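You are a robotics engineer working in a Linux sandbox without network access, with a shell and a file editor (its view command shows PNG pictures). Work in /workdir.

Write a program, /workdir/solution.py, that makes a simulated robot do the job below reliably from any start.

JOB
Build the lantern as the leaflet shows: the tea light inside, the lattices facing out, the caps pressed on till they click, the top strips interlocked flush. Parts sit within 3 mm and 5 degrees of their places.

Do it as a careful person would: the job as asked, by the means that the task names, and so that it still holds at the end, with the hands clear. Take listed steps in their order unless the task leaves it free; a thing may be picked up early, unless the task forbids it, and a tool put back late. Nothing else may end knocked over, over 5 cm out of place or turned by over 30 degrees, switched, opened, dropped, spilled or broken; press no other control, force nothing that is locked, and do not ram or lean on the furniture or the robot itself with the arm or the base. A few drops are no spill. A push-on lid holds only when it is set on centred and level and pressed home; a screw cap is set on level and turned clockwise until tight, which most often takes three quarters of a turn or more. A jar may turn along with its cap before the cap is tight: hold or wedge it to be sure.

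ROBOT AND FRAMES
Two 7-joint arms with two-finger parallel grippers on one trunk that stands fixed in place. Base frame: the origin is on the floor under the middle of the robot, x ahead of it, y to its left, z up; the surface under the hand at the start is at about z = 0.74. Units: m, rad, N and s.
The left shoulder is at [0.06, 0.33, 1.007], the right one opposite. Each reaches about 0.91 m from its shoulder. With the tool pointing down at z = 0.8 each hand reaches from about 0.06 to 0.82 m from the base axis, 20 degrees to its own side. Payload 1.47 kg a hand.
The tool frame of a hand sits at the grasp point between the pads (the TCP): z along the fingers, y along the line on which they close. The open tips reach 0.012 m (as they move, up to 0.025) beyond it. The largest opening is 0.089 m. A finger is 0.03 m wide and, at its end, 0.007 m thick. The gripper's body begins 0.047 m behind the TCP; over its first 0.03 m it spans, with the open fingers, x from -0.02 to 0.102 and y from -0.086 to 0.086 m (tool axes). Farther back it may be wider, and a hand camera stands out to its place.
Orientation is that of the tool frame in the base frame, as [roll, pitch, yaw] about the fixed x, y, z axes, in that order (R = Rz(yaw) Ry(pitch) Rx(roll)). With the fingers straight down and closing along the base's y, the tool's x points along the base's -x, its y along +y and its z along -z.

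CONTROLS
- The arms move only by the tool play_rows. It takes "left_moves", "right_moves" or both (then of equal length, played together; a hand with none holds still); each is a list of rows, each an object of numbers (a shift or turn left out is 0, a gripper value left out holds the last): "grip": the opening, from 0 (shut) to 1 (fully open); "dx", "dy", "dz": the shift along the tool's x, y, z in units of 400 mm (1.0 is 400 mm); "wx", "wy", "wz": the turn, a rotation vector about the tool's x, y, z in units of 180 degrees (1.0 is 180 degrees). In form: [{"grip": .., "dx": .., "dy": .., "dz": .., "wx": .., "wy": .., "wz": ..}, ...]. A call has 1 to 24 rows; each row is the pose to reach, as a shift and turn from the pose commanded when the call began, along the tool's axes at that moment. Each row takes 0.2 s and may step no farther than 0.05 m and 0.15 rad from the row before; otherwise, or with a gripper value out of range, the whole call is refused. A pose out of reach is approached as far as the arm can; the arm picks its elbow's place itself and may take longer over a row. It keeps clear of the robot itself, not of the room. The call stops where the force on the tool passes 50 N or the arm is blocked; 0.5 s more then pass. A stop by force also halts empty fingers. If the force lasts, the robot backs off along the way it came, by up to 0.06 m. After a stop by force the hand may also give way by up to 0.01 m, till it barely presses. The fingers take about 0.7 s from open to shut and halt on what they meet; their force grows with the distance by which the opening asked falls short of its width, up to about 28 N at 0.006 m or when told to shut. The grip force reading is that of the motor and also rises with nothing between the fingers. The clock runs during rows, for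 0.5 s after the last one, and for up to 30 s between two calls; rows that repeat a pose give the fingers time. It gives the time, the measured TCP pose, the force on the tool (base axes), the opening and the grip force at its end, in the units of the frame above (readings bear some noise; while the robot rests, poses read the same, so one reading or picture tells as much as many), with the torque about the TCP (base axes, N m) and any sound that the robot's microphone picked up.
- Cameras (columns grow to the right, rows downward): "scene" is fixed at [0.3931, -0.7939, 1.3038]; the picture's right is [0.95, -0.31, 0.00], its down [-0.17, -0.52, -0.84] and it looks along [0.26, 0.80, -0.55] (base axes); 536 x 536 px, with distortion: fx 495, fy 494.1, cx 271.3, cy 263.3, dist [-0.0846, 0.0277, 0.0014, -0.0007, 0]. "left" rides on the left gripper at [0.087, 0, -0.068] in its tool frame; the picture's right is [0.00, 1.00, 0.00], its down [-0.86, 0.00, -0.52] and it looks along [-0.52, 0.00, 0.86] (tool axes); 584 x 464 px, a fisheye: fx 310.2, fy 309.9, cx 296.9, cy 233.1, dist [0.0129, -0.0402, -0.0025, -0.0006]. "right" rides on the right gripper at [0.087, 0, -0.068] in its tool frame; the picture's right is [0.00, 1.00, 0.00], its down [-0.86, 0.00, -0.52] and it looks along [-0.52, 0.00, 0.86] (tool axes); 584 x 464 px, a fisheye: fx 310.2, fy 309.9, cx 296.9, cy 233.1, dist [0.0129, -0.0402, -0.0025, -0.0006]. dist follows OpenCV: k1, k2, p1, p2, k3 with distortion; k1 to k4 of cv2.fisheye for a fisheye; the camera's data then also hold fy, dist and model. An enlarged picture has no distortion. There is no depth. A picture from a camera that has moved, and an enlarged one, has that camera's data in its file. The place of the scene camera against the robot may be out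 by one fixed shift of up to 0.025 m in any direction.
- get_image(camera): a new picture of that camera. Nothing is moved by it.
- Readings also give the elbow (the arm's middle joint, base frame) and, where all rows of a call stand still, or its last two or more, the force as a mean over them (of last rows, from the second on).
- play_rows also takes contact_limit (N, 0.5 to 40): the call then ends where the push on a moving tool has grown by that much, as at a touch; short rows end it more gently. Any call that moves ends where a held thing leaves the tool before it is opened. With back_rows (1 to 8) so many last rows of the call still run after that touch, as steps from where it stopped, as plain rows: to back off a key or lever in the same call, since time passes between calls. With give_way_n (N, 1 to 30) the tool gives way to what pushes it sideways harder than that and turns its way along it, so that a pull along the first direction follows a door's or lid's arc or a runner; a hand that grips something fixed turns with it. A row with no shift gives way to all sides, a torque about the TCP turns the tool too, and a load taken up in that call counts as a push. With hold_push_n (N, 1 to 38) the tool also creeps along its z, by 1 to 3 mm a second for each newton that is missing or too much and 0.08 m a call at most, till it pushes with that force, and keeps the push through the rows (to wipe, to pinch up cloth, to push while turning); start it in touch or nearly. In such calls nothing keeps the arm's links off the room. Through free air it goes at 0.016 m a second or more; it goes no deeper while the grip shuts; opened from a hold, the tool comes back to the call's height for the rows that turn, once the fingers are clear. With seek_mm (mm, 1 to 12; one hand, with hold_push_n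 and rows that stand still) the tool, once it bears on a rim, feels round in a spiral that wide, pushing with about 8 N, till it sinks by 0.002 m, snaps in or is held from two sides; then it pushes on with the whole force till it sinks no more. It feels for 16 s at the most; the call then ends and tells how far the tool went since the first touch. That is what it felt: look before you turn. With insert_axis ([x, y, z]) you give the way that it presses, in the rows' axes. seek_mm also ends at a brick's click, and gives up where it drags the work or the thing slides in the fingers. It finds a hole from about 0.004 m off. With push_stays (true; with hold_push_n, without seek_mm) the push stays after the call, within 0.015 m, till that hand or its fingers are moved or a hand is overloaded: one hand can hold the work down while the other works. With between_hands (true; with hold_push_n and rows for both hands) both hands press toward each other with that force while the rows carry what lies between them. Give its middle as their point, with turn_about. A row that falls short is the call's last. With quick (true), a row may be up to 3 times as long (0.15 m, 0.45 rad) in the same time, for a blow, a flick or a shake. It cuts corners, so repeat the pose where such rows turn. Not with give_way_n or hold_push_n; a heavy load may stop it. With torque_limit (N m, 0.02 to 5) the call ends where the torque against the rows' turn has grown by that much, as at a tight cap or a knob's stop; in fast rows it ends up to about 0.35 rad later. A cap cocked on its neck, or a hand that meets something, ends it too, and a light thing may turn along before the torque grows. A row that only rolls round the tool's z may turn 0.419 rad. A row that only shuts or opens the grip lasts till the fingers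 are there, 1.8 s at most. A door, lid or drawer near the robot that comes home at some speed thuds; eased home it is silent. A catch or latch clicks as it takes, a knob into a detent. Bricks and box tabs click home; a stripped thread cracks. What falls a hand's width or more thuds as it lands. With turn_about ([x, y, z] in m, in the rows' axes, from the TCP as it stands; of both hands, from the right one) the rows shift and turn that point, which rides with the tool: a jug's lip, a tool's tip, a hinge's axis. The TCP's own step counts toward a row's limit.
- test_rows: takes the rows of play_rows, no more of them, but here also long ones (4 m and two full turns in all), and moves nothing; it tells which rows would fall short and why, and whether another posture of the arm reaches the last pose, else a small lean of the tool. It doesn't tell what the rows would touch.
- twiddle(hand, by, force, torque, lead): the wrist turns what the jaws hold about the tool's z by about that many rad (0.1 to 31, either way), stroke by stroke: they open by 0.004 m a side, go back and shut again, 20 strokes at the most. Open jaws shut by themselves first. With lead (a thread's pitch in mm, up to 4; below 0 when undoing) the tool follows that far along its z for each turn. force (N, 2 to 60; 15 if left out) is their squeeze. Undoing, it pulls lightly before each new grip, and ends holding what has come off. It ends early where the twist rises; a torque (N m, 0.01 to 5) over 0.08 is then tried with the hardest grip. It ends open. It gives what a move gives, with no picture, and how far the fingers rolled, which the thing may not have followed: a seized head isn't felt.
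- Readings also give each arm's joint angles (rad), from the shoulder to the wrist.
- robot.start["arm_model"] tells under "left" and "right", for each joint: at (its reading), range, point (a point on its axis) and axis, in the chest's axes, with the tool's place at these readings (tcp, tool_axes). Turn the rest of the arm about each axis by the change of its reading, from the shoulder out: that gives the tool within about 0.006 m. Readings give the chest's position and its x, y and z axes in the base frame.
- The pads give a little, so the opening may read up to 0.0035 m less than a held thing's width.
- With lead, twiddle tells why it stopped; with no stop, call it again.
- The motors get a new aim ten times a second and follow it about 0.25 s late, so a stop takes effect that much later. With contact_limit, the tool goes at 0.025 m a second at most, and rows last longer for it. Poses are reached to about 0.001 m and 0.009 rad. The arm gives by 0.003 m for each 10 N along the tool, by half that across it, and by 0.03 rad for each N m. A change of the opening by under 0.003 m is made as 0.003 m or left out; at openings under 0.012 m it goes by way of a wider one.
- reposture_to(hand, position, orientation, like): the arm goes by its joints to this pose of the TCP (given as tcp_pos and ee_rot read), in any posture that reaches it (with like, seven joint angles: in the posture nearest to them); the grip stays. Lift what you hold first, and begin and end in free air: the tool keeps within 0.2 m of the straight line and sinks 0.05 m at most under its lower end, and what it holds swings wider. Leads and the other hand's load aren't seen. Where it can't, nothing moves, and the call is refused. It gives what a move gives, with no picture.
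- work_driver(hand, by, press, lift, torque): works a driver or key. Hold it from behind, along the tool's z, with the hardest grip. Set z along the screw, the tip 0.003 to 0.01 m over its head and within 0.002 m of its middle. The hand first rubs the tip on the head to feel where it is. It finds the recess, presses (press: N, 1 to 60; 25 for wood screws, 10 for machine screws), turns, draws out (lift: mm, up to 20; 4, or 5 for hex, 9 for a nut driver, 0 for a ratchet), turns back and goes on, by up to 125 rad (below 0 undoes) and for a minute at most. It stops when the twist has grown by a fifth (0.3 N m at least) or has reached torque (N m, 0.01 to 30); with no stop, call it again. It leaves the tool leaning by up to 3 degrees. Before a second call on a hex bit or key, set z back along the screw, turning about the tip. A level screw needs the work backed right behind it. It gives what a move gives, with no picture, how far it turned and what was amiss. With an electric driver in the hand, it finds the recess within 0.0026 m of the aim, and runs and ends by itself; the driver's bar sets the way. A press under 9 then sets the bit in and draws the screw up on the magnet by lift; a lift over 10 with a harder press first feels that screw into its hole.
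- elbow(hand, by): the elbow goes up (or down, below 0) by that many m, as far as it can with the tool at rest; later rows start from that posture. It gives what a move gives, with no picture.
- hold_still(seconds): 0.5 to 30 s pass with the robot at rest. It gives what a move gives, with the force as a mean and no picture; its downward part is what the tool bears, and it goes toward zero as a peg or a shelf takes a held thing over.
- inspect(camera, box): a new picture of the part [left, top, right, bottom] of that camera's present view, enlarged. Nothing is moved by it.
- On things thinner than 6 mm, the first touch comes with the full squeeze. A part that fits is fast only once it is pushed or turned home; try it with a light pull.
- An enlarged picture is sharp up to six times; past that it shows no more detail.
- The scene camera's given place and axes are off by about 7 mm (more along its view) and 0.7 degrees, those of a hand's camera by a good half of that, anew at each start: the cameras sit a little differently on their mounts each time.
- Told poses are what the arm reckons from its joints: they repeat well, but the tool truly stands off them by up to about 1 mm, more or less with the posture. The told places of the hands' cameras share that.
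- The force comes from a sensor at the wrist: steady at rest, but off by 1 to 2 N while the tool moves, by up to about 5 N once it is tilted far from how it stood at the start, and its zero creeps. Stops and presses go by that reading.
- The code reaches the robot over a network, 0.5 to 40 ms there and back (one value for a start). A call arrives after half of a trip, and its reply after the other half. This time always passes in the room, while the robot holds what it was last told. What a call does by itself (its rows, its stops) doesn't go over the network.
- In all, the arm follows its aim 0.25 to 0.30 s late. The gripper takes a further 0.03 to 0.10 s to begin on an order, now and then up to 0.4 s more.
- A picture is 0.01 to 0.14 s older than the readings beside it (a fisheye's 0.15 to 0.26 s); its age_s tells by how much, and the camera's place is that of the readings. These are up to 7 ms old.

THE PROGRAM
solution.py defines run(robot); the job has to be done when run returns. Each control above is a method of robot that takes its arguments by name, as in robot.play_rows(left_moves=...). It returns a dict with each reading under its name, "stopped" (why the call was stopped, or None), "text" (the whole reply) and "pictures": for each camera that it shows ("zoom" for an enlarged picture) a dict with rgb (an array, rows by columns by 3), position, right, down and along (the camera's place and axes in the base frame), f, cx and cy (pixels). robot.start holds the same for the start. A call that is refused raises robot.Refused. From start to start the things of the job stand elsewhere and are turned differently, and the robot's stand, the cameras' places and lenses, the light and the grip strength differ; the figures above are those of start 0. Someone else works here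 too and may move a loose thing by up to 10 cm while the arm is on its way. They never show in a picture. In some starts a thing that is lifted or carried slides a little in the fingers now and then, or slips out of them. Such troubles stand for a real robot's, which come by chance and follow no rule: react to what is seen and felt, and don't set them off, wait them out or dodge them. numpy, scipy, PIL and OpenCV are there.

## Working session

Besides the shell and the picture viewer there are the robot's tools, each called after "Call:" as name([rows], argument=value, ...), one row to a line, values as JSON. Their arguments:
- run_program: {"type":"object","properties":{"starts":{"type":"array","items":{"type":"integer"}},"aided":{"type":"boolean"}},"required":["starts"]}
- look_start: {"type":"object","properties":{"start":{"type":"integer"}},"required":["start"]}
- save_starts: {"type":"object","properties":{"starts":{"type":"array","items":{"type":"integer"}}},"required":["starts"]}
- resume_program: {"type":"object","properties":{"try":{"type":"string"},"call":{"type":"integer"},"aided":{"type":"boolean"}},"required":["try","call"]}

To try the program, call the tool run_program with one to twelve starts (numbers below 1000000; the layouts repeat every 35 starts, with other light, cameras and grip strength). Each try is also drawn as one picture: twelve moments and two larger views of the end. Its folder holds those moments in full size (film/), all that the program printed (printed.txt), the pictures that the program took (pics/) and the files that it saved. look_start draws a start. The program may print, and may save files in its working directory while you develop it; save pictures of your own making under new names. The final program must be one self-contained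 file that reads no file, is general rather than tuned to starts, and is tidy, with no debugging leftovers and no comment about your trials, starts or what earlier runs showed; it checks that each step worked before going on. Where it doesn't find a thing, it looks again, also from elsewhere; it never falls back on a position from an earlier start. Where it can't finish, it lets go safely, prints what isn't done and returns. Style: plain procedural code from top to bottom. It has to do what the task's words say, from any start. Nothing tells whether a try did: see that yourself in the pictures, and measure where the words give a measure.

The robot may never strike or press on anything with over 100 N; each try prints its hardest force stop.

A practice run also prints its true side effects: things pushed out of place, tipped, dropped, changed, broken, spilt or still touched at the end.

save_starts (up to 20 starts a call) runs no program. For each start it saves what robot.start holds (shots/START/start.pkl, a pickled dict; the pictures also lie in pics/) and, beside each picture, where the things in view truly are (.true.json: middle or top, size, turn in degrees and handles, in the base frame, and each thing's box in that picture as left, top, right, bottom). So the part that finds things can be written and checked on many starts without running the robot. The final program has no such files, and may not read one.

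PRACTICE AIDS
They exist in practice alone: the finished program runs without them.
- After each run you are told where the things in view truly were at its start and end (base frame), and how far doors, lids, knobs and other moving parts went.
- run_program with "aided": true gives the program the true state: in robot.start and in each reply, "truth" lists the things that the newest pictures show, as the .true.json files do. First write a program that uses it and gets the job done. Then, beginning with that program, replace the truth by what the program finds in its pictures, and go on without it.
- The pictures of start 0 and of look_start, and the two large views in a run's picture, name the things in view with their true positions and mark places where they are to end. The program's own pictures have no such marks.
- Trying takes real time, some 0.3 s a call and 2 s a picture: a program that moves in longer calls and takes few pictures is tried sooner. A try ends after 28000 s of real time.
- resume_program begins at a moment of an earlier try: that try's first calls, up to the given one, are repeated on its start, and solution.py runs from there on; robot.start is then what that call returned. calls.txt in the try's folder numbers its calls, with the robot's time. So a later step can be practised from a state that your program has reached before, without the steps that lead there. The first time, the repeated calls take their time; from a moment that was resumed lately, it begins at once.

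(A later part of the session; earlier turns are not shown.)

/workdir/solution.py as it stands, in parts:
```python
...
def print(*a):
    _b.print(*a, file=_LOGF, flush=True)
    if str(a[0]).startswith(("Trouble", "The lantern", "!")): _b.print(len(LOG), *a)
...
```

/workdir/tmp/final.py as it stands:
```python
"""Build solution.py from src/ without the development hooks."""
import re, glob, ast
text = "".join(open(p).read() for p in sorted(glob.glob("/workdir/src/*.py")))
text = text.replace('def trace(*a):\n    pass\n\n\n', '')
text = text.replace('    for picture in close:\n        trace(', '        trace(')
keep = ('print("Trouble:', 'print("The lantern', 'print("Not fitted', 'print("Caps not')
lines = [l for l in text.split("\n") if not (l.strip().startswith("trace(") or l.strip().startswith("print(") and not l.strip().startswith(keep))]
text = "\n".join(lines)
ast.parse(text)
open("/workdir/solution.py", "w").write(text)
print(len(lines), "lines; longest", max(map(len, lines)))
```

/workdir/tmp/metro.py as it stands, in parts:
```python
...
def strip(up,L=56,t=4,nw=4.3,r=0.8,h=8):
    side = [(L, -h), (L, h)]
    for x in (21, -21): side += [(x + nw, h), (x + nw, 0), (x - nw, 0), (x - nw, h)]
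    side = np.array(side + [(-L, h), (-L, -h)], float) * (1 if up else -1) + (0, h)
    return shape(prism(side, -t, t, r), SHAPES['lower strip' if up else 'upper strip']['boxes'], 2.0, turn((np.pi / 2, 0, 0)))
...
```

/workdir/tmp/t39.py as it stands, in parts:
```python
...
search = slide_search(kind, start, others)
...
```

View /workdir/runs/053_start410/film.png

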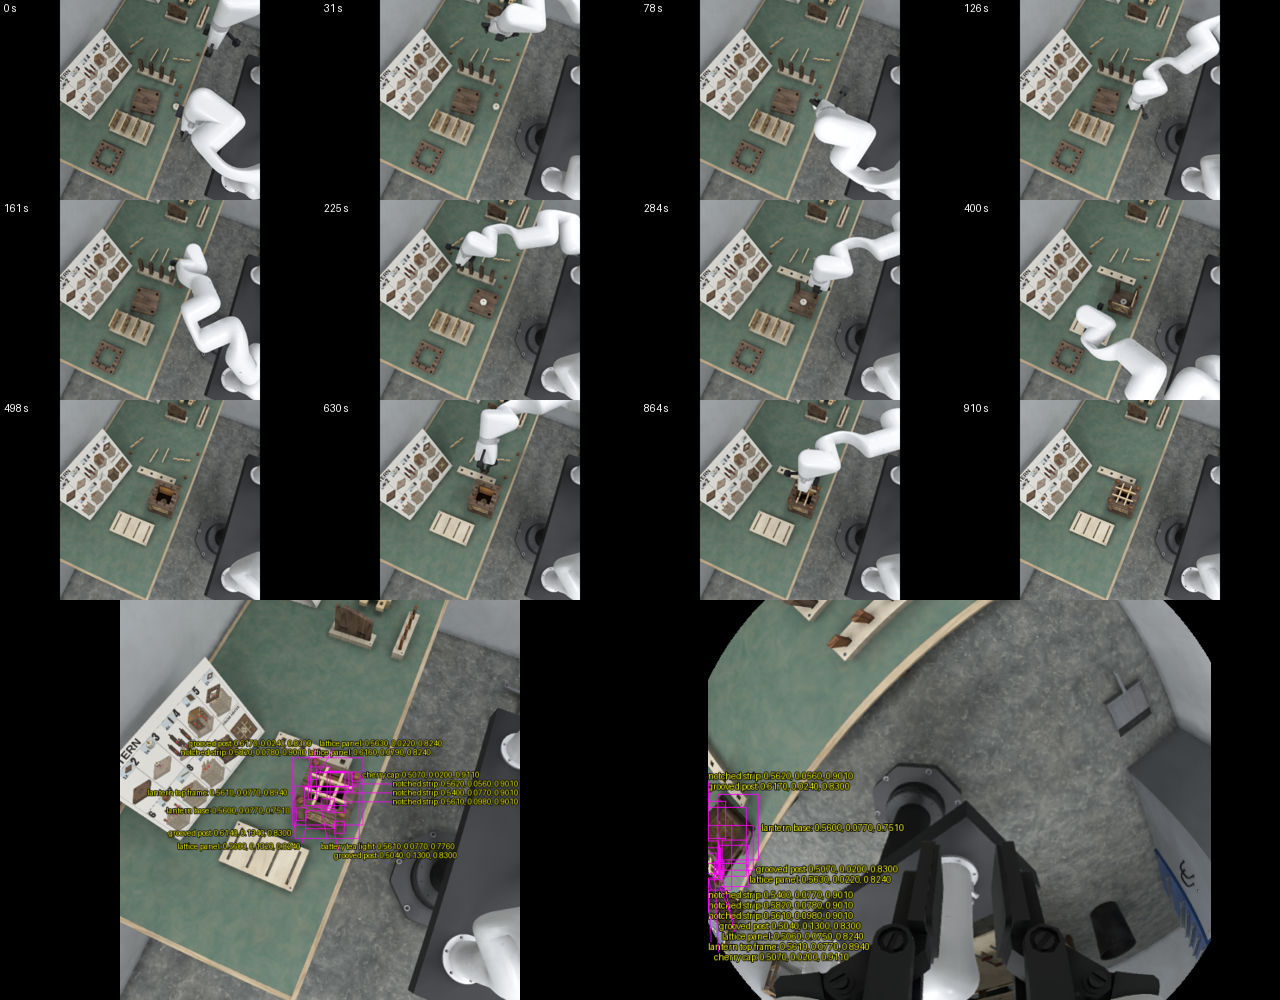

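```bash
cd /workdir && wc -c src/*.py && cat src/a_geom.py src/b_shapes.py src/d_arm.py
```

```text
  1552 src/a_geom.py
  6080 src/b_shapes.py
  9752 src/c_fit.py
  4712 src/d_arm.py
  4459 src/e_map.py
  6515 src/f_find.py
  9162 src/g_move.py
 13363 src/h_look.py
 11093 src/i_plan.py
 25534 src/j_work.py
 19860 src/k_lost.py
 14639 src/l_right.py
  3835 src/z_run.py
130556 total
import functools
import itertools

import cv2
import numpy as np
from scipy import ndimage, sparse
from scipy.sparse import csgraph
from scipy.spatial.transform import Rotation

MM = 0.001
DEG = np.pi / 180
UP = np.array([0.0, 0.0, 1.0])


# ---------------------------------------------------------------- poses (4 x 4 matrices)

def pose(position=(0, 0, 0), rotation=None):
    T = np.eye(4)
    T[:3, 3] = position
    if rotation is not None:
        T[:3, :3] = rotation
    return T


def turn(vector):
    return Rotation.from_rotvec(vector).as_matrix()


def level(x, y, z, yaw=0.0):
    return pose((x, y, z), turn(UP * yaw))


def inverse(T):
    return pose(-T[:3, :3].T @ T[:3, 3], T[:3, :3].T)


def apply(T, points):
    return np.asarray(points) @ T[:3, :3].T + T[:3, 3]


def shifted(T, shift):
    moved = np.array(T)
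    moved[..., :3, 3] += shift
    return moved


def from_vector(v):
    return pose(v[:3], turn(v[3:]))


def to_vector(T):
    return np.r_[T[:3, 3], Rotation.from_matrix(T[:3, :3]).as_rotvec()]


def near(A, B, shift, angle):
    """Whether two poses differ by less than that shift and turn."""
    change = to_vector(inverse(A) @ B)
    return np.linalg.norm(change[:3]) < shift and np.linalg.norm(change[3:]) < angle


def yaw_of(T):
    return np.arctan2(T[1, 0] - T[0, 1], T[0, 0] + T[1, 1])


def wrap(angle, period=2 * np.pi):
    return (angle + period / 2) % period - period / 2


def unit(v):
    return v / (np.linalg.norm(v, axis=-1, keepdims=True) + 1e-12)


def dot(a, b):
    return (a * b).sum(-1)


# ---------------------------------------------------------------- the kit's parts
# A shape has sample points on its edges (to match with pictures) and boxes (its solid).
# Its origin is the middle of the face that it rests on, with z up. Drawings are in mm.

def outline(half_x, half_y, corner=0.0, at=(0, 0)):
    """A rectangle, anticlockwise, with its corners cut."""
    x, y, c = half_x, half_y, corner
    points = [(x, y), (-x, y), (-x, -y), (x, -y)]
    if c:
        points = [(x, y - c), (x - c, y), (c - x, y), (-x, y - c), (-x, c - y), (c - x, -y), (x - c, -y), (x, c - y)]
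    return np.array(points, float) + at


def circle(radius, at=(0, 0)):
    a = np.arange(32) * np.pi / 16
    return radius * np.c_[np.cos(a), np.sin(a)] + at


def loft(rings, rounding=0.0, hole=False, rims=(True, True), sides=True):
    """Convex edges (start, end, two face normals, rounding) of a solid or hole through (outline, z) rings."""
    P = np.array([np.c_[ring, np.full(len(ring), z)] for ring, z in rings])
    if hole:
        P = P[:, ::-1]
    Q = np.roll(P, -1, axis=1)
    walls = unit(np.cross(Q[:-1] - P[:-1] + Q[1:] - P[1:], P[1:] - P[:-1]))
    lid = np.broadcast_to(UP, P[:1].shape)
    faces = np.concatenate([-lid, walls, lid])
    edges = []
    for k in range(len(P)):
        if (k > 0 or rims[0]) and (k < len(P) - 1 or rims[1]):
            edges += zip(P[k], Q[k], faces[k + 1], faces[k])
        if sides and k < len(P) - 1:
            edges += zip(P[k], P[k + 1], np.roll(walls[k], 1, axis=0), walls[k])
    return [(a, b, m, n, rounding) for a, b, m, n in edges if np.cross(m, n) @ (b - a) > 1e-6]


def prism(ring, low, high, rounding=0.0, **how):
    return loft([(ring, low), (ring, high)], rounding, **how)


def lathe(profile, **how):
    return loft([(circle(radius), z) for radius, z in profile], **how)


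def box(x0, x1, y0, y1, z0, z1):
    """A box as its pose and half sizes."""
    low, high = np.array([x0, y0, z0]) * MM, np.array([x1, y1, z1]) * MM
    return pose((low + high) / 2), np.abs(high - low) / 2


def round_boxes(radius, low, high):
    """Boxes that fill an upright cylinder from inside."""
    T, half = box(-0.92 * radius, 0.92 * radius, -0.38 * radius, 0.38 * radius, low, high)
    return [(level(0, 0, 0, k * np.pi / 4) @ T, half) for k in range(4)]


def placed(T, boxes, grow=0.0):
    return [(T @ B, half + grow) for B, half in boxes]


def shape(edges, boxes, spacing, axes=np.eye(3)):
    rows = []
    for a, b, m, n, rounding in edges:
        length = np.linalg.norm(b - a)
        count = max(1, int(length / spacing))
        for f in (np.arange(count) + 0.5) / count:
            rows.append((axes @ (a + f * (b - a)) * MM, axes @ (b - a) / length, axes @ m, axes @ n,
                         rounding * MM, length / count / spacing))
    names = ("points", "tangents", "normals_a", "normals_b", "rounding", "weights")
    return dict(zip(names, map(np.array, zip(*rows))), boxes=boxes)


CORNERS = [(55, 55), (-55, 55), (-55, -55), (55, -55)]


def base_shape():
    edges = prism(outline(74, 74, 3), 0, 22, 1.0)
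    edges += prism(circle(20), 16, 22, hole=True, rims=(False, True), sides=False)
    for at in CORNERS:
        edges += prism(outline(7.4, 7.4, at=at), 6, 22, 0.7, hole=True, rims=(False, True))
    return shape(edges, [box(-74, 74, -74, 74, 0, 22)], 2.5)


def light_shape():
    edges = lathe([(19, 0), (19, 17.5), (17.5, 19)])
    edges += lathe([(3, 19), (4.5, 26), (3.5, 33), (0.5, 40)], rims=(False, False))
    return shape(edges, round_boxes(19, 0, 19) + round_boxes(4, 19, 38), 2.0)


def post_shape():
    """It rests on its shoulder; the grooves face +x and +y."""
    g, d = 3.7, 6
    section = np.array([(11, -11), (11, -g), (d, -g), (d, g), (11, g), (11, 11), (g, 11), (g, d), (-g, d),
                        (-g, 11), (-11, 11), (-11, -11)], float)
    edges = prism(section, 0, 125, 0.6) + prism(outline(7, 7), -13, 0, 0.8, rims=(True, False))
    edges += lathe([(5, 125), (5, 148), (3, 150)], rims=(False, True))
    boxes = [box(-11, d, -11, d, 0, 125), box(d, 11, -11, -g, 0, 125), box(-11, -g, d, 11, 0, 125),
             box(g, 11, g, 11, 0, 125), box(-7, 7, -7, 7, -13, 0)]
    return shape(edges, boxes + round_boxes(5, 125, 150), 2.5)


def panel_shape():
    """Its lattice faces -y."""
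    return shape(prism(outline(48.5, 3, 0.9), 0, 124, 0.8), [box(-48.5, 48.5, -3, 3, 0, 124)], 2.5)


def frame_shape():
    side = [(42, -42)]
    for y in (-21, 21):
        side += [(42, y - 4.4), (56.5, y - 4.4), (56.5, y + 4.4), (42, y + 4.4)]
    inner = np.concatenate([np.array(side, float) @ turn(UP * k * np.pi / 2)[:2, :2].T for k in range(4)])
    edges = prism(outline(70, 70, 3), 0, 14, 0.8) + prism(inner, 6, 14, 0.8, hole=True, rims=(False, True))
    edges += prism(outline(42, 42), 0, 6, 0.8, hole=True, rims=(True, False))
    for at in CORNERS:
        edges += prism(circle(5.7, at), 0, 14, hole=True, rims=(False, True), sides=False)
    boxes = []
    for k in range(4):
        boxes += placed(level(0, 0, 0, k * np.pi / 2), [box(42, 70, -70, 70, 0, 14)])
    return shape(edges, boxes, 2.5)


def cap_shape():
    edges = lathe([(10, 0), (10, 11.5), (9.6, 13.6), (8.6, 15.5), (7, 17), (5, 18.2), (2.6, 18.9), (0.3, 19.2)], rims=(True, False))
    return shape(edges, round_boxes(10, 0, 14) + round_boxes(6, 14, 18), 1.5)


def strip_shape(notches_up):
    side = [(56, -8), (56, 8)]
    for x in (21, -21):
        side += [(x + 4.3, 8), (x + 4.3, 0), (x - 4.3, 0), (x - 4.3, 8)]
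    side = np.array(side + [(-56, 8), (-56, -8)], float) * (1 if notches_up else -1) + (0, 8)
    kept = (0, 8) if notches_up else (8, 16)
    boxes = [box(-56, 56, -4, 4, *kept)] + [box(a, b, -4, 4, 0, 16) for a, b in ((-56, -25.3), (-16.7, 16.7), (25.3, 56))]
    return shape(prism(side, -4, 4, 1.0), boxes, 2.0, turn((np.pi / 2, 0, 0)))


SHAPES = {"base": base_shape(), "light": light_shape(), "post": post_shape(), "panel": panel_shape(),
          "frame": frame_shape(), "cap": cap_shape(), "lower strip": strip_shape(True), "upper strip": strip_shape(False)}


# ---------------------------------------------------------------- the arms

HANDS = ("left", "right")
DOWN = np.diag([-1.0, 1.0, -1.0])
FULL_OPENING = 0.0888
UPPER_ARM, FOREARM, FOREARM_BEND, WRIST_OFFSET, WRIST_TO_TCP = 0.2977, 0.351, 0.2225, 0.0763, 0.2467

# What is known of the robot and the table; filled in by begin() and kept up to date as the work goes on.
cell = {}


class Trouble(Exception):
    """A step did not work out."""


def call(name, **arguments):
    try:
        reply = getattr(cell["robot"], name)(**arguments)
    except cell["robot"].Refused as refusal:
        raise Trouble("%s was refused: %s" % (name, refusal))
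    if "left_tcp_pos" in reply:
        cell["reading"] = reply
    cell["snaps"] += str(reply.get("heard")).count("snap")
    return reply


def other_hand(hand):
    return HANDS[hand == "left"]


def tool(hand):
    reading = cell["reading"]
    return pose(reading[hand + "_tcp_pos"], Rotation.from_euler("xyz", reading[hand + "_ee_rot"]).as_matrix())


def opening(hand):
    return cell["reading"][hand + "_width"]


def aim(position, yaw, lean=(0.0, 0.0)):
    """A tool pose: fingers down, turned by yaw, then leant so that they point along lean (rad) as well."""
    return pose(position, turn((lean[1], -lean[0], 0)) @ turn(UP * yaw) @ DOWN)


def yaw_and_lean(hand, T):
    """The reverse of aim(). The yaw is counted so that the wrist's stop is never crossed between two poses."""
    fingers = T[:3, 2]
    lean = unit(fingers[:2]) * np.arccos(np.clip(-fingers[2], -1, 1))
    yaw = yaw_of(turn((-lean[1], lean[0], 0)) @ T[:3, :3] @ DOWN)
    out = T[:3, 3] - WRIST_TO_TCP * fingers - cell["shoulder"][hand]
    bearing = np.arctan2(out[1], out[0])
    return bearing + (yaw - bearing) % (2 * np.pi), lean


def arm_posture(hand, poses):
    """For tool poses: the middle of the wrist, the way from there to the tool's axis, and the angle from fingers to forearm."""
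    fingers = poses[..., :3, 2]
    out = poses[..., :3, 3] - WRIST_TO_TCP * fingers - cell["shoulder"][hand]
    across = unit(out - dot(out, fingers)[..., None] * fingers)
    out = out - WRIST_OFFSET * across
    stretch = np.linalg.norm(out, axis=-1)
    at_wrist = np.arccos(np.clip((FOREARM ** 2 + stretch ** 2 - UPPER_ARM ** 2) / (2 * FOREARM * stretch), -1, 1))
    return cell["shoulder"][hand] + out, across, np.arctan2(dot(out, across), dot(out, fingers)) - at_wrist


def ease(hand, poses):
    """How far the arm is from its limits at these tool poses: below 0 is too near them, 1 or more is comfortable."""
    wrist, across, slope = arm_posture(hand, poses)
    stretch = np.linalg.norm(wrist - cell["shoulder"][hand], axis=-1)
    roll_room = np.arccos(np.clip(-dot(poses[..., :3, 0], across), -1, 1))
    elbow_room = np.linalg.norm(wrist - cell["shoulder"][other_hand(hand)], axis=-1)
    misses = [np.linalg.norm((poses - T) * (0.15, 0.15, 0.15, 1), axis=(-2, -1)) / 0.02 - 2 for T in cell["missed"][hand]]
    return np.min([(0.642 - stretch) / 0.06, (stretch - 0.2) / 0.06, (slope - FOREARM_BEND - 0.15) / 0.4,
                   (roll_room - 0.75) / 0.5, (wrist[..., 0] - 0.17) / 0.06, (elbow_room - 0.25) / 0.06] + misses, axis=0)


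def between(hand, start, end, step=0.04, swing=0.12):
    """Poses from start (left out) to end, in steps of at most that length and turn."""
    (yaw0, lean0), (yaw1, lean1) = yaw_and_lean(hand, start), yaw_and_lean(hand, end)
    shift = end[:3, 3] - start[:3, 3]
    count = max(1, int(np.ceil(max(np.linalg.norm(shift) / step, (abs(yaw1 - yaw0) + np.linalg.norm(lean1 - lean0)) / swing))))
    return [aim(start[:3, 3] + f * shift, yaw0 + f * (yaw1 - yaw0), lean0 + f * (lean1 - lean0))
            for f in np.arange(1, count + 1) / count]


def play(hand, poses, width=None, **options):
    """Send the tool through the poses and keep track of its commanded pose. Returns why it was stopped, or None."""
    for first in range(0, len(poses), 24):
        chunk, start = poses[first:first + 24], cell["command"][hand]
        steps = [to_vector(inverse(start) @ T) / ([0.4] * 3 + [np.pi] * 3) for T in chunk]
        rows = [dict(zip(("dx", "dy", "dz", "wx", "wy", "wz"), step.tolist())) for step in steps]
        if width is not None:
            rows[0]["grip"] = float(np.clip(width / FULL_OPENING, 0, 1))
        stopped = call("play_rows", **{hand + "_moves": rows}, **options)["stopped"]
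        cell["command"][hand] = chunk[-1]
        if stopped:
            way = unit(chunk[-1][:3, 3] - start[:3, 3])
            on_line = shifted(start, way * dot(tool(hand)[:3, 3] - start[:3, 3], way))
            cell["command"][hand] = on_line if "line" in stopped else tool(hand)
            return stopped
    return None
```

```bash
cd /workdir && cat src/j_work.py | head -260
```

```text
# ---------------------------------------------------------------- picking and placing

ROUND = ("light", "cap")
SMALL = ("light", "cap", "lower strip", "upper strip")


def the_base():
    return of_kind("base")[0]


def levelled(T, like):
    """T with the height and slope of the pose like: only its shift and turn on the table are kept."""
    return pose(np.r_[T[:2, 3], like[2, 3]], turn(UP * yaw_of(T @ inverse(like))) @ like[:3, :3])


def lantern_shape(members):
    """The parts as one shape, in the base's axes."""
    forms, seats = [SHAPES[part["kind"]] for part in members], [part.get("seat", np.eye(4)) for part in members]
    whole = {"boxes": [B for form, seat in zip(forms, seats) for B in placed(seat, form["boxes"])],
             "points": np.concatenate([apply(seat, form["points"]) for form, seat in zip(forms, seats)])}
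    for name in ("tangents", "normals_a", "normals_b"):
        whole[name] = np.concatenate([form[name] @ seat[:3, :3].T for form, seat in zip(forms, seats)])
    for name in ("rounding", "weights"):
        whole[name] = np.concatenate([form[name] for form in forms])
    return whole


def move_lantern(T):
    the_base()["pose"] = T
    for part in seated():
        part["pose"] = T @ part["seat"]


def locate_lantern(picture, doubt=1):
    """Fit the base with all that is seated on it. Returns its pose as this picture shows it."""
    members = [the_base()] + seated()
    T, match = best_fit(picture, lantern_shape(members), the_base()["pose"], (2.5 * doubt ** 0.3, 2.5 * doubt ** 0.3, 1.2, 0.15, 0.15, doubt),
                        screens_for(picture, *members))
    if match < 0.6:
        the_base()["lost"] = True
        raise Trouble("the lantern is not where it was")
    move_lantern(levelled(T, pose(UP * cell["table"])))
    return T


def locate_place(picture, kind, seat):
    """Where a place in the lantern is in this picture: by the whole lantern first, then by the parts that form it."""
    T = locate_lantern(picture)
    if kind == "panel":
        members = [post for post in of_kind("post") if np.linalg.norm(post["seat"][:2, 3] - seat[:2, 3]) < 0.06]
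    elif kind == "cap" or kind.endswith("strip"):
        members = [part for part in seated() if part["kind"] in ("frame", "lower strip")]
    else:
        return T @ seat
    mouth = T @ shifted(seat, UP * SINK[kind])
    finer, match = fit_shape(picture, lantern_shape(members), T, (0.8, 0.8, 0.6, 0.15, 0.15, 0.4),
                             screens_for(picture, *members), mouth, search=False)
    trace(picture, lantern_shape(members), screens_for(picture, *members), T, finer, match, mouth)
    return (finer if match > 0.6 else T) @ seat


def locate_held(picture, hand):
    """Find how the part really sits between the fingers; if it has slid or swung there, try all along the pads."""
    part = cell["held"][hand]
    form, screens = SHAPES[part["kind"]], screens_for(picture, part)
    spread = (1.8, 0.8, 1.8, 0.4, 0.4 if part["kind"] == "panel" else 1.0, 0.4)
    pads = picture["tool"] @ pose((0, 0, tip_reach(part["thickness"]) - 0.012))
    guess = picture["tool"] @ part["gripped"]
    T, match = best_fit(picture, form, guess, spread, screens, pads)
    if match < 0.86:
        slid = [shifted(guess, -UP * slide) for slide in np.arange(0, min(0.036, 0.8 * corners(form["boxes"])[:, 2].max()), 0.005)]
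        T, match = better_fit(picture, form, T, match, slid, (2.5, 0.8, 2.5, 0.6, 4, 0.5), screens, pads)
    if match < 0.55:
        part["lost"] = True
        raise Trouble("the %s does not sit in the fingers as it should" % part["kind"])
    part.update(pose=T, grip=inverse(picture["tool"]) @ T)
    if not near(guess, T, 3 * MM, 2 * DEG):
        part["gripped"] = part["grip"]


def locate_part(picture, part, lengthwise=2.5):
    """Fit a loose part; a panel may have come to lean in its slot. Returns its pose as this picture shows it."""
    if not upright(part) and part["kind"] != "panel" or part["pose"][2, 2] < np.cos(8 * DEG):
        T, match = fit_views(part, part["pose"], [picture], True)
        trace(picture, SHAPES[part["kind"]], screens_for(picture, part), part["pose"], T, match, None)
        if match < 0.6:
            part["lost"] = True
            raise Trouble("the %s is not where it was" % part["kind"])
        part["pose"] = settled(part["kind"], T)
        return pose(T[:3, 3], part["pose"][:3, :3])
    form, screens, spin = SHAPES[part["kind"]], screens_for(picture, part), 0.01 if part["kind"] in ROUND else 1.5
    T, match = best_fit(picture, form, part["pose"], (lengthwise, 2.5, 0.7, 0.2, 0.2, spin), screens)
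    resting = levelled(T, part["pose"])
    if match < 0.85 and part["kind"] == "panel":
        leaning = [part["pose"] @ pose(UP * 0.015, turn((lean * DEG, 0, 0))) @ pose(-UP * 0.015) for lean in range(-6, 7, 2)]
        T, match = better_fit(picture, form, T, match, leaning, (1.5, 1, 0.5, 0.7, 0.2, 0.5), screens)
        resting = pose(np.r_[T[:2, 3], resting[2, 3]], T[:3, :3])
    if match < 0.6:
        part["lost"] = True
        raise Trouble("the %s is not where it was" % part["kind"])
    part["pose"] = resting
    return pose(T[:3, 3], resting[:3, :3])


def pick(hand, part, grasp):
    """Look at the part from just above it, grip it and lift it free. Returns False if it has to be planned anew."""
    is_strip = part["kind"].endswith("strip") and upright(part)
    if is_strip:  # Only a view from the side shows its notches, and tells its middle well.
        side = part["pose"][:3, 1] * np.sign(dot(part["pose"][:3, 1], cell["shoulder"][hand] - part["pose"][:3, 3]))
        picture = look(view_from(part["pose"][:3, 3], 0.2, 0.6 * side - UP, [hand]), corners(solid(part)))
        locate_part(picture, part)
        if tell_notches(part, [picture]):
            return False
    planned = part["pose"]
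    travel(hand, backed_off(planned @ grasp["closing"]), grasp["width"])
    picture = look(hand, corners(solid(part)))
    goal = locate_part(picture, part, 0.3 if is_strip else 2.5) @ grasp["closing"]
    if np.linalg.norm(planned[:3, 2] - part["pose"][:3, 2]) * size_of(part["kind"]) > 3 * MM:
        return False
    nudge(hand, backed_off(goal, 0.03) @ inverse(picture["tool"]))
    if feel(hand, 0.03 * goal[:3, 2], 5):
        short = dot(goal[:3, 3] - tool(hand)[:3, 3], goal[:3, 2])
        print("  touched", short * 1000)
        nudge(hand, pose(-goal[:3, 2] * (0.002 if short < 0.004 else BACK_OFF)))
        if short >= 0.004:
            raise Trouble("the fingers met something over the %s" % part["kind"])
    take_up(hand, part, grasp)
    return True


def lift_for(part, grasp):
    """The shift that takes a part free of where it was, once the fingers have shut on it."""
    T = part["pose"] @ grasp["closing"] @ inverse(grasp["pose"])
    trailing = max(cell["table"] - corners(placed(T, SHAPES[part["kind"]]["boxes"]))[:, 2].min(), 0)
    return (T[:3, 2] if T[2, 2] > np.cos(10 * DEG) else UP) * (LIFT.get(part["kind"], 0.01) + trailing)


def take_up(hand, part, grasp):
    """Shut the fingers on the part and lift it free."""
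    lift = lift_for(part, grasp)
    set_opening(hand, 0)
    print("  width", opening(hand), cell["reading"][hand + "_contact_force"], cell["reading"][hand + "_finger_force"])
    part.update(grip=inverse(grasp["pose"]), gripped=inverse(grasp["pose"]), thickness=grasp["thickness"],
                origin=levelled(part["pose"] @ grasp["closing"] @ inverse(grasp["pose"]), part["pose"]))
    cell["held"][hand] = part
    check_hold(hand)
    if feel(hand, lift, 10) or opening(hand) > grasp["thickness"] + 3 * MM:
        let_go(hand)
        part["lost"] = True
        raise Trouble("the %s did not come up as it should" % part["kind"])


def let_go(hand):
    """Open the fingers and draw them back."""
    cell["held"].pop(hand, None)
    set_opening(hand, opening(hand) + 2 * SPARE)
    nudge(hand, pose(-BACK_OFF * tool(hand)[:3, 2]))


# What has to be in the picture round a place, beside the part that is held over it.
VIEW = {"light": box(-60, 60, -60, 60, 0, 6), "post": box(-35, 35, -35, 35, -10, 0), "panel": box(-68, 68, -30, 30, 100, 150),
        "frame": box(-70, 70, -70, 70, 0, 25), "cap": box(-30, 30, -30, 30, 0, 11),
        "lower strip": box(-72, 72, -30, 30, 0, 8), "upper strip": box(-72, 72, -30, 30, 0, 8)}


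def align(hand, seat, rise, tolerance, aside=(0, 0, 0)):
    """Bring the held part over its place by pictures that show both. Returns the height at which the tool seats it."""
    part = cell["held"][hand]
    for _ in range(4):
        picture = look(hand, corners(solid(part) + placed(the_base()["pose"] @ seat, [VIEW[part["kind"]]])))
        target = shifted(locate_place(picture, part["kind"], seat), UP * rise + aside)
        locate_held(picture, hand)
        if part["kind"] in ROUND:
            target = target @ level(0, 0, 0, yaw_of(inverse(target) @ part["pose"]))
        shift = target[:3, 3] - part["pose"][:3, 3]
        crooked = np.linalg.norm(to_vector(inverse(part["pose"]) @ target)[3:]) > (1.5 if part["kind"] in ROUND else 0.6) * DEG
        print("  align", to_vector(inverse(part["pose"]) @ target) * 1000)
        floor = tool(hand)[2, 3] + shift[2] - rise
        sink = UP * min(shift[2] + 0.003, 0)
        there = np.linalg.norm(shift[:2]) < tolerance and not crooked
        nudge(hand, shifted(target @ inverse(part["pose"]) if crooked else pose(shift * ((0.7, 0.7, 1) if there else 1)), -sink))
        if sink.any() and feel(hand, sink, 3, 0.002) or there:
            break
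    return floor


def lower(hand, floor, force):
    """Lower the held part to the height floor, gently at the mouth and at the bottom. Returns how far above it it stops."""
    sink = SINK[cell["held"][hand]["kind"]]
    for end, step in [(sink - 0.008, 0.002), (0.006, 0.005)] * (sink > 0.05) + [(-0.004, 0.002)]:
        way = floor + end - tool(hand)[2, 3]
        if way < 0 and feel(hand, UP * way, force, step):
            break
    return tool(hand)[2, 3] - floor


def insert(hand, seat):
    """Lower the held part into its place; where it lands on a rim, lift it, look again and try a little to one side."""
    part = cell["held"][hand]
    kind = part["kind"]
    travel(hand, shifted(the_base()["pose"] @ seat, UP * approach_height(kind)) @ inverse(part["grip"]))
    ahead, first_grip = unit(np.cross(tool(hand)[:3, 1], UP)), None
    for x, y in ((0, 0), (0, 0), (1.3, 0), (-1.3, 0), (0, 1.2), (0, -1.2), (2.3, 0), (-2.3, 0), (3.5, 0), (-3.5, 0)):
        aside, top = (x * ahead + y * tool(hand)[:3, 1]) * MM, tool(hand)[2, 3]
        if kind == "panel":
            align(hand, seat, approach_height(kind), 0.003, aside)
            first_grip = part["grip"] if first_grip is None else first_grip
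            if np.linalg.norm(to_vector(inverse(first_grip) @ part["grip"])[3:]) > 8 * DEG:
                break
            if feel(hand, UP * (SINK[kind] + HOVER / 2 - approach_height(kind)), 3, 0.002):
                print("  pin touched")
                feel(hand, UP * (top - tool(hand)[2, 3]), 8)
                continue
        floor = align(hand, seat, SINK[kind] + HOVER * (0.5 if kind == "panel" else 0.7), 0.001, aside)
        for force in (3, 6, 10) if kind.endswith("strip") else (3, 6):
            short = lower(hand, floor, force)
            print("  down", force, round(short * 1000, 1), cell["reading"][hand + "_contact_force"])
            if short < {"cap": 0.0045, "panel": 0.005 if force == 3 else 0.03}.get(kind, 0.0025):
                return
            if short > SINK[kind] - 0.0022:
                break
        feel(hand, UP * (top - tool(hand)[2, 3]), 8)
    raise Trouble("the %s does not go into its place" % kind)


def sits(kind, T, place):
    """Whether a part at T sits in that place; a cap may stand higher, as it is yet to be pressed on."""
    if kind in ROUND:
        place = place @ level(0, 0, 0, yaw_of(inverse(place) @ T))
    return near(place, T, 0.006 if kind == "cap" else 0.0035, 4 * DEG)


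def check_seat(hand, part, seat):
    """See, with the hand drawn back, whether the part that was let go sits in its place."""
    part["pose"] = the_base()["pose"] @ seat
    picture = look(hand, corners(solid(part) + placed(part["pose"], [VIEW[part["kind"]]])))
    target = locate_place(picture, part["kind"], seat)
    T, match = best_fit(picture, SHAPES[part["kind"]], target, (0.8, 0.8, 2, 0.6, 0.6, 0.01 if part["kind"] in ROUND else 0.6),
                        screens_for(picture, part))
    print("  seat", round(match, 2), to_vector(inverse(target) @ T) / ([MM] * 3 + [DEG] * 3))
    part["pose"] = T
    if match < 0.55:
        part["lost"] = True
    if match < 0.55 or not sits(part["kind"], T, target):
        raise Trouble("the %s does not sit in its place" % part["kind"])


def lantern_room(T):
    """The room that the finished lantern takes up."""
    return placed(T, [box(-74, 74, -74, 74, 0, 182)])


def free_spots(boxes, yaws, keep_clear, margin):
    """Poses on the open table for these boxes, the farther from its edge the taller they are.
    Most of them, and the first, suit both hands and lie well inland."""
    inland = margin * (0.5 + 20 * corners(boxes)[:, 2].max())
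    spots = np.array([level(x, y, cell["table"], yaw) for x in np.arange(0.3, 0.76, 0.02) for y in np.arange(-0.45, 0.7, 0.02) for yaw in yaws])
    spots = spots[on_table(corners(boxes) @ spots[:, :3, :3].transpose(0, 2, 1) + spots[:, None, :3, 3], inland).all(axis=1)]
```

```bash
cd /workdir && cat src/j_work.py | tail -n +261
```

```text
    spots = spots[gaps(spots, boxes, keep_clear) > margin]
    reach = np.max([np.linalg.norm(spots[:, :2, 3] - cell["shoulder"][hand][:2], axis=1) for hand in HANDS], axis=0)
    reach += 0.1 * ~on_table(spots[:, :3, 3], 0.08)
    return spots[np.argsort(reach)[np.unique((np.arange(120) / 120) ** 2 * len(spots) // 1).astype(int)[:len(spots)]]]


def set_down(hand, spot):
    """Lower the held part onto the table."""
    part = cell["held"][hand]
    travel(hand, shifted(spot, UP * HOVER) @ inverse(part["grip"]))
    if part["kind"] not in ROUND:
        locate_held(look(hand, corners(solid(part))), hand)
        nudge(hand, shifted(spot, UP * HOVER) @ inverse(part["pose"]))
    feel(hand, -UP * (HOVER + 0.006), 3)
    del cell["held"][hand]
    part["pose"] = head_up(part["kind"], levelled(part["pose"], spot))


def put_back(hand):
    """Put the held part down where it came from; a fallen one will have to be looked for."""
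    part = cell["held"][hand]
    rise = LIFT.get(part["kind"], 0.01)
    check_hold(hand)
    travel(hand, shifted(part["origin"], UP * rise) @ inverse(part["grip"]))
    feel(hand, -UP * (rise + 0.004), 4)
    let_go(hand)
    part["pose"] = part["origin"]
    part["lost"] = not upright(part)


def yaws_for(kind, rest):
    return np.arange(1 if kind in ROUND and rest[2, 2] > 0.9 else 8) * np.pi / 4


def plan_aside(part, rests, keep_clear=(), onward=None, choices=None, hands=HANDS):
    """How to put a part down in the open in one of the rests, so that onward(part) can take it on from there; or None."""
    kind, others = part["kind"], obstacles(part)
    rests = [shifted(resting(kind, rotation), -UP * cell["table"]) for rotation in rests]
    for margin in (0.026, 0.008):
        options, dead_ends = [], 0
        busy = others[1:] + placed(np.eye(4), list(keep_clear) + lantern_room(the_base()["pose"]), margin)
        for spot in free_spots(placed(rests[0], SHAPES[kind]["boxes"]), yaws_for(kind, rests[0]), busy, margin):
            first = plan(part, spot @ rests, HOVER, others, choices, hands)
            if first:
                target = spot @ rests[first["target"]]
                there = dict(part, pose=head_up(kind, target), tool=target @ first["grasp"]["pose"])
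                then = onward(there, others) if onward else dict(score=0)
                if then:
                    options.append(dict(first, score=first["score"] + then["score"], spot=target, then=then))
                dead_ends += not then
            if len(options) == 8 or dead_ends == 40:
                break
        for option in sorted(options, key=lambda option: -option["score"]):
            grasp = option["grasp"]
            if find_way(option["hand"], shifted(part["pose"] @ grasp["closing"], lift_for(part, grasp)),
                        shifted(option["spot"], UP * HOVER) @ grasp["pose"], grasp["thickness"], others,
                        placed(inverse(grasp["pose"]), SHAPES[kind]["boxes"])):
                return option
    return None


def standing(kind):
    """The turns of an upright part among which the hand may choose as it puts it down; a panel stands on either end."""
    count = 12 if kind in ROUND else 4 if kind in ("post", "frame") else 2
    turns = [turn(UP * 2 * np.pi * k / count) for k in range(count)]
    return turns + [R @ turn((0, np.pi, 0)) for R in turns if kind == "panel"]


def set_aside(part, chosen):
    """Move a part as plan_aside() has chosen."""
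    if chosen is None:
        raise Trouble("no way to move the %s" % part["kind"])
    print("aside", part["kind"], chosen["hand"], round(chosen["grasp"]["cost"], 2), part["pose"][:2, 3], chosen["spot"][:2, 3], chosen["spot"][2, :3])
    fallen = not upright(part)
    if pick(chosen["hand"], part, chosen["grasp"]):
        set_down(chosen["hand"], chosen["spot"])
        let_go(chosen["hand"])
        if fallen:
            examine(part)


def free_seats(kind):
    return [the_base()["pose"] @ seat for _, seat in free_places(kind)]


def plan_fit(part, others=None, choices=None, hands=HANDS):
    """How to take a part straight to a free place, or None."""
    return plan(part, free_seats(part["kind"]), approach_height(part["kind"]), others, choices, hands)


def fit_held(hand, target):
    """Put the held part into the free place of that number."""
    part, snaps = cell["held"][hand], cell["snaps"]
    name, seat = free_places(part["kind"])[target]
    print(part["kind"], hand, name)
    insert(hand, seat)
    if part["kind"] == "cap":  # A cap that is let go while it bears on its catch may latch before it is home.
        nudge(hand, pose(UP * 0.0015))
    let_go(hand)
    check_seat(hand, part, seat)
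    part.update(place=name, seat=seat, pose=the_base()["pose"] @ seat, clicked=cell["snaps"] > snaps)


def fit_part(part, chosen):
    """Take a part to its place as plan_fit() has chosen; then see how those lie that leant on it."""
    leaning = [other for other in cell["parts"] if other is not part and "seat" not in other and not upright(other)
               and gaps([np.eye(4)], solid(part), solid(other))[0] < 0.002]
    if pick(chosen["hand"], part, chosen["grasp"]):
        fit_held(chosen["hand"], chosen["target"])
        for other in leaning:
            examine(other)


# ---------------------------------------------------------------- work with the shut fingers

def first_workable(options, width, others):
    """Of the options (cost, tool poses), the best that a hand gets through with room to spare: that hand and the poses, or None."""
    rated = []
    for hand, (cost, poses) in itertools.product(HANDS, options):
        comfort = ease(hand, np.r_[poses, shifted(poses, UP * BACK_OFF)]).min()
        if comfort > 0.05:
            rated.append((cost - 0.3 * min(comfort, 0.5) + 0.03 * np.linalg.norm(poses[0] - tool(hand)), hand, poses))
    for _, hand, poses in sorted(rated, key=lambda option: option[0]):
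        if all(room(hand, some, width, others).min() > 0.004 for some in (poses[-1:], poses[:1], poses, shifted(poses, UP * BACK_OFF))):
            return hand, poses
    return None


def tips_on(point, yaw, lean, across=0):
    """The tool's pose with its shut finger tips over the point and their lowest edge as high as it; or, given a spot on them
    (mm from their middle), with that spot at the point."""
    return shifted(pinch((0, 0, 0 if across else 15 * np.sin(lean)), yaw, lean, 0, across)["pose"], point)


def poke_pose(points, leans, spared=()):
    """A hand and its pose for bringing the shut finger tips down to the first point and along the others; least lean first."""
    found = first_workable([(lean, np.array([tips_on(point, yaw, lean) for point in points]))
                            for lean in leans for yaw in np.arange(24) * np.pi / 12], 0.01, obstacles(*spared))
    if found is None:
        raise Trouble("no hand gets there")
    return found[0], found[1][0]


def press_cap(cap):
    """Press a cap down on its pin with the finger tips until it clicks."""
    crown = cap["seat"] @ pose(UP * 0.019)
    hand, T = poke_pose([(the_base()["pose"] @ crown)[:3, 3]], [0.0, 0.1, 0.2], [cap])
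    travel(hand, shifted(T, UP * 0.025), 0)
    expected = the_base()["pose"] @ crown
    picture = look(hand, corners(placed(cap["pose"], [box(-40, 40, -40, 40, 0, 20)])))
    seen = locate_place(picture, "cap", crown)
    nudge(hand, pose(T[:3, 3] + seen[:3, 3] - expected[:3, 3] + UP * 0.012 - picture["tool"][:3, 3]))
    floor, snaps = tool(hand)[2, 3] - 0.012, cell["snaps"]
    for push in [0.017] + [0.0035] * 12:
        feel(hand, -UP * push, 18)
        force = cell["reading"][hand + "_contact_force"][2]
        print("  press", round((tool(hand)[2, 3] - floor) * 1000, 1), force, cell["reading"].get("heard"))
        cap["clicked"] |= cell["snaps"] > snaps
        if force > (22 if cap["clicked"] else 41):
            break
    nudge(hand, pose(UP * (floor + 0.025 - cell["command"][hand][2, 3])))
    if not cap["clicked"]:
        raise Trouble("a cap did not click")


def in_the_way(start, site):
    """The small parts that lie in the base's path or too near its new site."""
    path = [shifted(start, f * (site - start)[:3, 3]) for f in np.linspace(0, 1, 9)]
    return [part for part in cell["parts"] if part["kind"] in SMALL and "seat" not in part and (
        gaps(path, SHAPES["base"]["boxes"], solid(part)).min() < (0.012 if np.any(site != start) else 0)
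        or part["kind"] != "light" and gaps([site], placed(np.eye(4), SHAPES["base"]["boxes"], 0.02), solid(part))[0] < 0.02)]


def choose_site():
    """Where the base is best put so that the hands reach all round it; it stays if that is good enough."""
    start = the_base()["pose"]
    firm = cell["fixtures"] + [B for part in cell["parts"] if part["kind"] not in SMALL + ("base",) for B in solid(part)]
    needed = min(0.012, gaps([start], SHAPES["base"]["boxes"], firm)[0] - 0.001)
    shifts = np.array([(x, y, 0) for x in range(-32, 11) for y in range(-10, 11)]) * 0.01
    sites = shifted(np.broadcast_to(start, (len(shifts), 4, 4)), shifts)
    left, right = (np.linalg.norm(sites[:, :2, 3] - cell["shoulder"][hand][:2], axis=1) for hand in HANDS)
    length = np.linalg.norm(shifts, axis=1)
    costs = 40 * np.maximum(left - 0.565, 0) + np.clip((right - 0.64) / 0.08, 0, 1) + length + 0.25 * (length > 0)
    costs += 10 * ~on_table(corners(solid(the_base())) + shifts[:, None], 0.015).all(axis=1) * (length > 0)
    best, best_cost = start, np.inf
    for k in np.argsort(costs):
        if costs[k] >= best_cost:
            break
        clear = gaps([shifted(start, f * shifts[k]) for f in np.linspace(0, 1, 9)], SHAPES["base"]["boxes"], firm)
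        if clear.min() > needed and (clear[-1] > 0.018 or length[k] == 0):
            cost = costs[k] + 0.25 * len(in_the_way(start, sites[k]))
            if cost < best_cost:
                best, best_cost = sites[k], cost
    return best


def set_base():
    """Clear the ground round the base and slide it within easy reach, by the finger tips in its recess."""
    base, site = the_base(), choose_site()
    shift = (site - base["pose"])[:3, 3]
    print("site", base["pose"][:2, 3], site[:2, 3])
    passage = [B for f in np.linspace(0, 1, 5) for B in lantern_room(shifted(base["pose"], f * shift))]
    for part in in_the_way(base["pose"], site):
        set_aside(part, plan_aside(part, standing(part["kind"]), passage))
    for part in cell["parts"]:
        gone = [other for other in cell["parts"] if other["kind"] not in SMALL and part["kind"] != "light"]
        if (part["kind"] in SMALL and not plan(part, [part["pose"]], HOVER, obstacles(part, base, *gone) + lantern_room(site))
                and plan(part, [part["pose"]], HOVER)):
            set_aside(part, plan_aside(part, standing(part["kind"]), passage))
    if not shift.any():
        return
    recess = base["pose"][:3, 3] + UP * 0.016
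    hand, T = poke_pose([recess + f * shift for f in np.linspace(0, 1, 5)], [0.0, 0.15, 0.3, 0.45], [base])
    travel(hand, shifted(T, UP * BACK_OFF), 0)
    picture = look(hand, corners(solid(base)))
    seen = locate_lantern(picture)[:3, 3] + UP * 0.016
    nudge(hand, pose(T[:3, 3] + seen - recess + UP * 0.015 - picture["tool"][:3, 3]))
    floor = tool(hand)[2, 3] - 0.015
    feel(hand, -UP * 0.02, 3)
    print("  recess", hand, round((tool(hand)[2, 3] - floor) * 1000, 1), T[:3, 2])
    if tool(hand)[2, 3] - floor < 0.0035:
        nudge(hand, pose(UP * 0.001))
        start = tool(hand)[:3, 3]
        shift = (site - base["pose"])[:3, 3]
        feel(hand, shift + 0.004 * unit(shift), 12)
        print("  dragged", cell["reading"][hand + "_contact_force"])
        feel(hand, -0.003 * unit(shift), 5)
        move_lantern(shifted(base["pose"], (tool(hand)[:3, 3] - start) * (1, 1, 0)))
    nudge(hand, pose(UP * BACK_OFF))
    locate_lantern(look(hand, corners(placed(np.eye(4), solid(base), 0.01))), 5)
    if np.linalg.norm(base["pose"][:2, 3] - site[:2, 3]) > 0.02:
        raise Trouble("the base did not come along")
```

```bash
cd /workdir && python tmp/final.py && python - <<'E'
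import ast,re,collections
src=open('solution.py').read()
t=ast.parse(src)
names=collections.Counter(n.id for n in ast.walk(t) if isinstance(n,ast.Name) and isinstance(n.ctx,ast.Load))
for n in t.body:
    if isinstance(n,(ast.FunctionDef,ast.ClassDef)) and names[n.name]==0: print("unused def",n.name)
    if isinstance(n,ast.Assign):
        for x in ast.walk(n):
            if isinstance(x,ast.Name) and isinstance(x.ctx,ast.Store) and names[x.id]==0: print("unused const",x.id)
for f in ast.walk(t):
    if isinstance(f,ast.FunctionDef):
        st={x.id for x in ast.walk(f) if isinstance(x,ast.Name) and isinstance(x.ctx,ast.Store)}|{a.arg for a in f.args.args}
        ld={x.id for x in ast.walk(f) if isinstance(x,ast.Name) and isinstance(x.ctx,ast.Load)}
        u=st-ld-{'_'}
        if u: print(f.name,"unused locals",u)
keys=collections.Counter(re.findall(r'cell\["([a-z_ ]+)"\]',src)); print(keys)
print([l.strip() for l in src.split("\n") if "print(" in l or "open(" in l or "truth" in l or "import " in l])
for i,l in enumerate(src.split("\n")):
    if re.search(r'\b(start \d|trial|try \d|earlier run|debug|TODO|layout)',l): print(i,l)
E
grep -n "#" solution.py | grep -v "^[0-9]*:# ----" | cut -c1-190
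```

```text
2504 lines; longest 169
unused def run
Counter({'table': 23, 'parts': 20, 'command': 19, 'held': 19, 'shoulder': 10, 'reading': 8, 'fixtures': 7, 'snaps': 5, 'surveys': 5, 'mount': 5, 'inland': 4, 'area': 4, 'colours': 4, 'robot': 3, 'leaflet': 3, 'latest colours': 3, 'missed': 2, 'green': 2, 'camera_fix': 2, 'top': 1, 'lens': 1})
['import functools', 'import itertools', 'import cv2', 'import numpy as np', 'from scipy import ndimage, sparse', 'from scipy.sparse import csgraph', 'from scipy.spatial.transform import Rotation', 'def match_footprint(occupied, footprint):', 'def take_footprint(occupied, name, least):', 'score, T = match_footprint(occupied, FOOTPRINTS[name])', 'found = {name: take_footprint(occupied, name, 0.55) for name in ("leaflet", "panel rack", "base", "frame", "post rack")}', 'parts += [(kind, take_footprint(occupied, kind, 0.62)) for _ in range(count)]', 'print("Trouble:", trouble)', 'T = take_footprint(occupied, "base", 0.55)', 'print("Trouble:", trouble)', 'print("Trouble:", trouble)', 'print("The lantern is built.")', 'print("The lantern is not finished:", trouble)', 'print("Not fitted:", ", ".join(kind for kind in SINK if free_places(kind)) or "nothing")', 'print("Caps not pressed home:", 4 - sum(cap.get("clicked", False) for cap in of_kind("cap")))']
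78:# A shape has sample points on its edges (to match with pictures) and boxes (its solid).
79:# Its origin is the middle of the face that it rests on, with z up. Drawings are in mm.
400:# What is known of the robot and the table; filled in by begin() and kept up to date as the work goes on.
568:# Footprints in mm: half length, half width (None if round) and half the opening.
771:    if hand in cell["held"] and start[2, 3] < cell["table"] + 0.1 < goal[2, 3]:  # A part is carried no higher than it has to be.
872:# Where the left hand surveys the table from: x, y, z, yaw in degrees, lean along x and y. The right hand mirrors them.
1231:# For each kind, in m: how far it rises to come free where it stood, and how far it sinks into its place.
1401:    if is_strip:  # Only a view from the side shows its notches, and tells its middle well.
1451:# What has to be in the picture round a place, beside the part that is held over it.
1640:    if part["kind"] == "cap":  # A cap that is let go while it bears on its catch may latch before it is home.
2183:# A panel does not stand safely by itself. So it is stood on the table between fingers that are open just this far,
2184:# and these slide along its faces to its top.
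```

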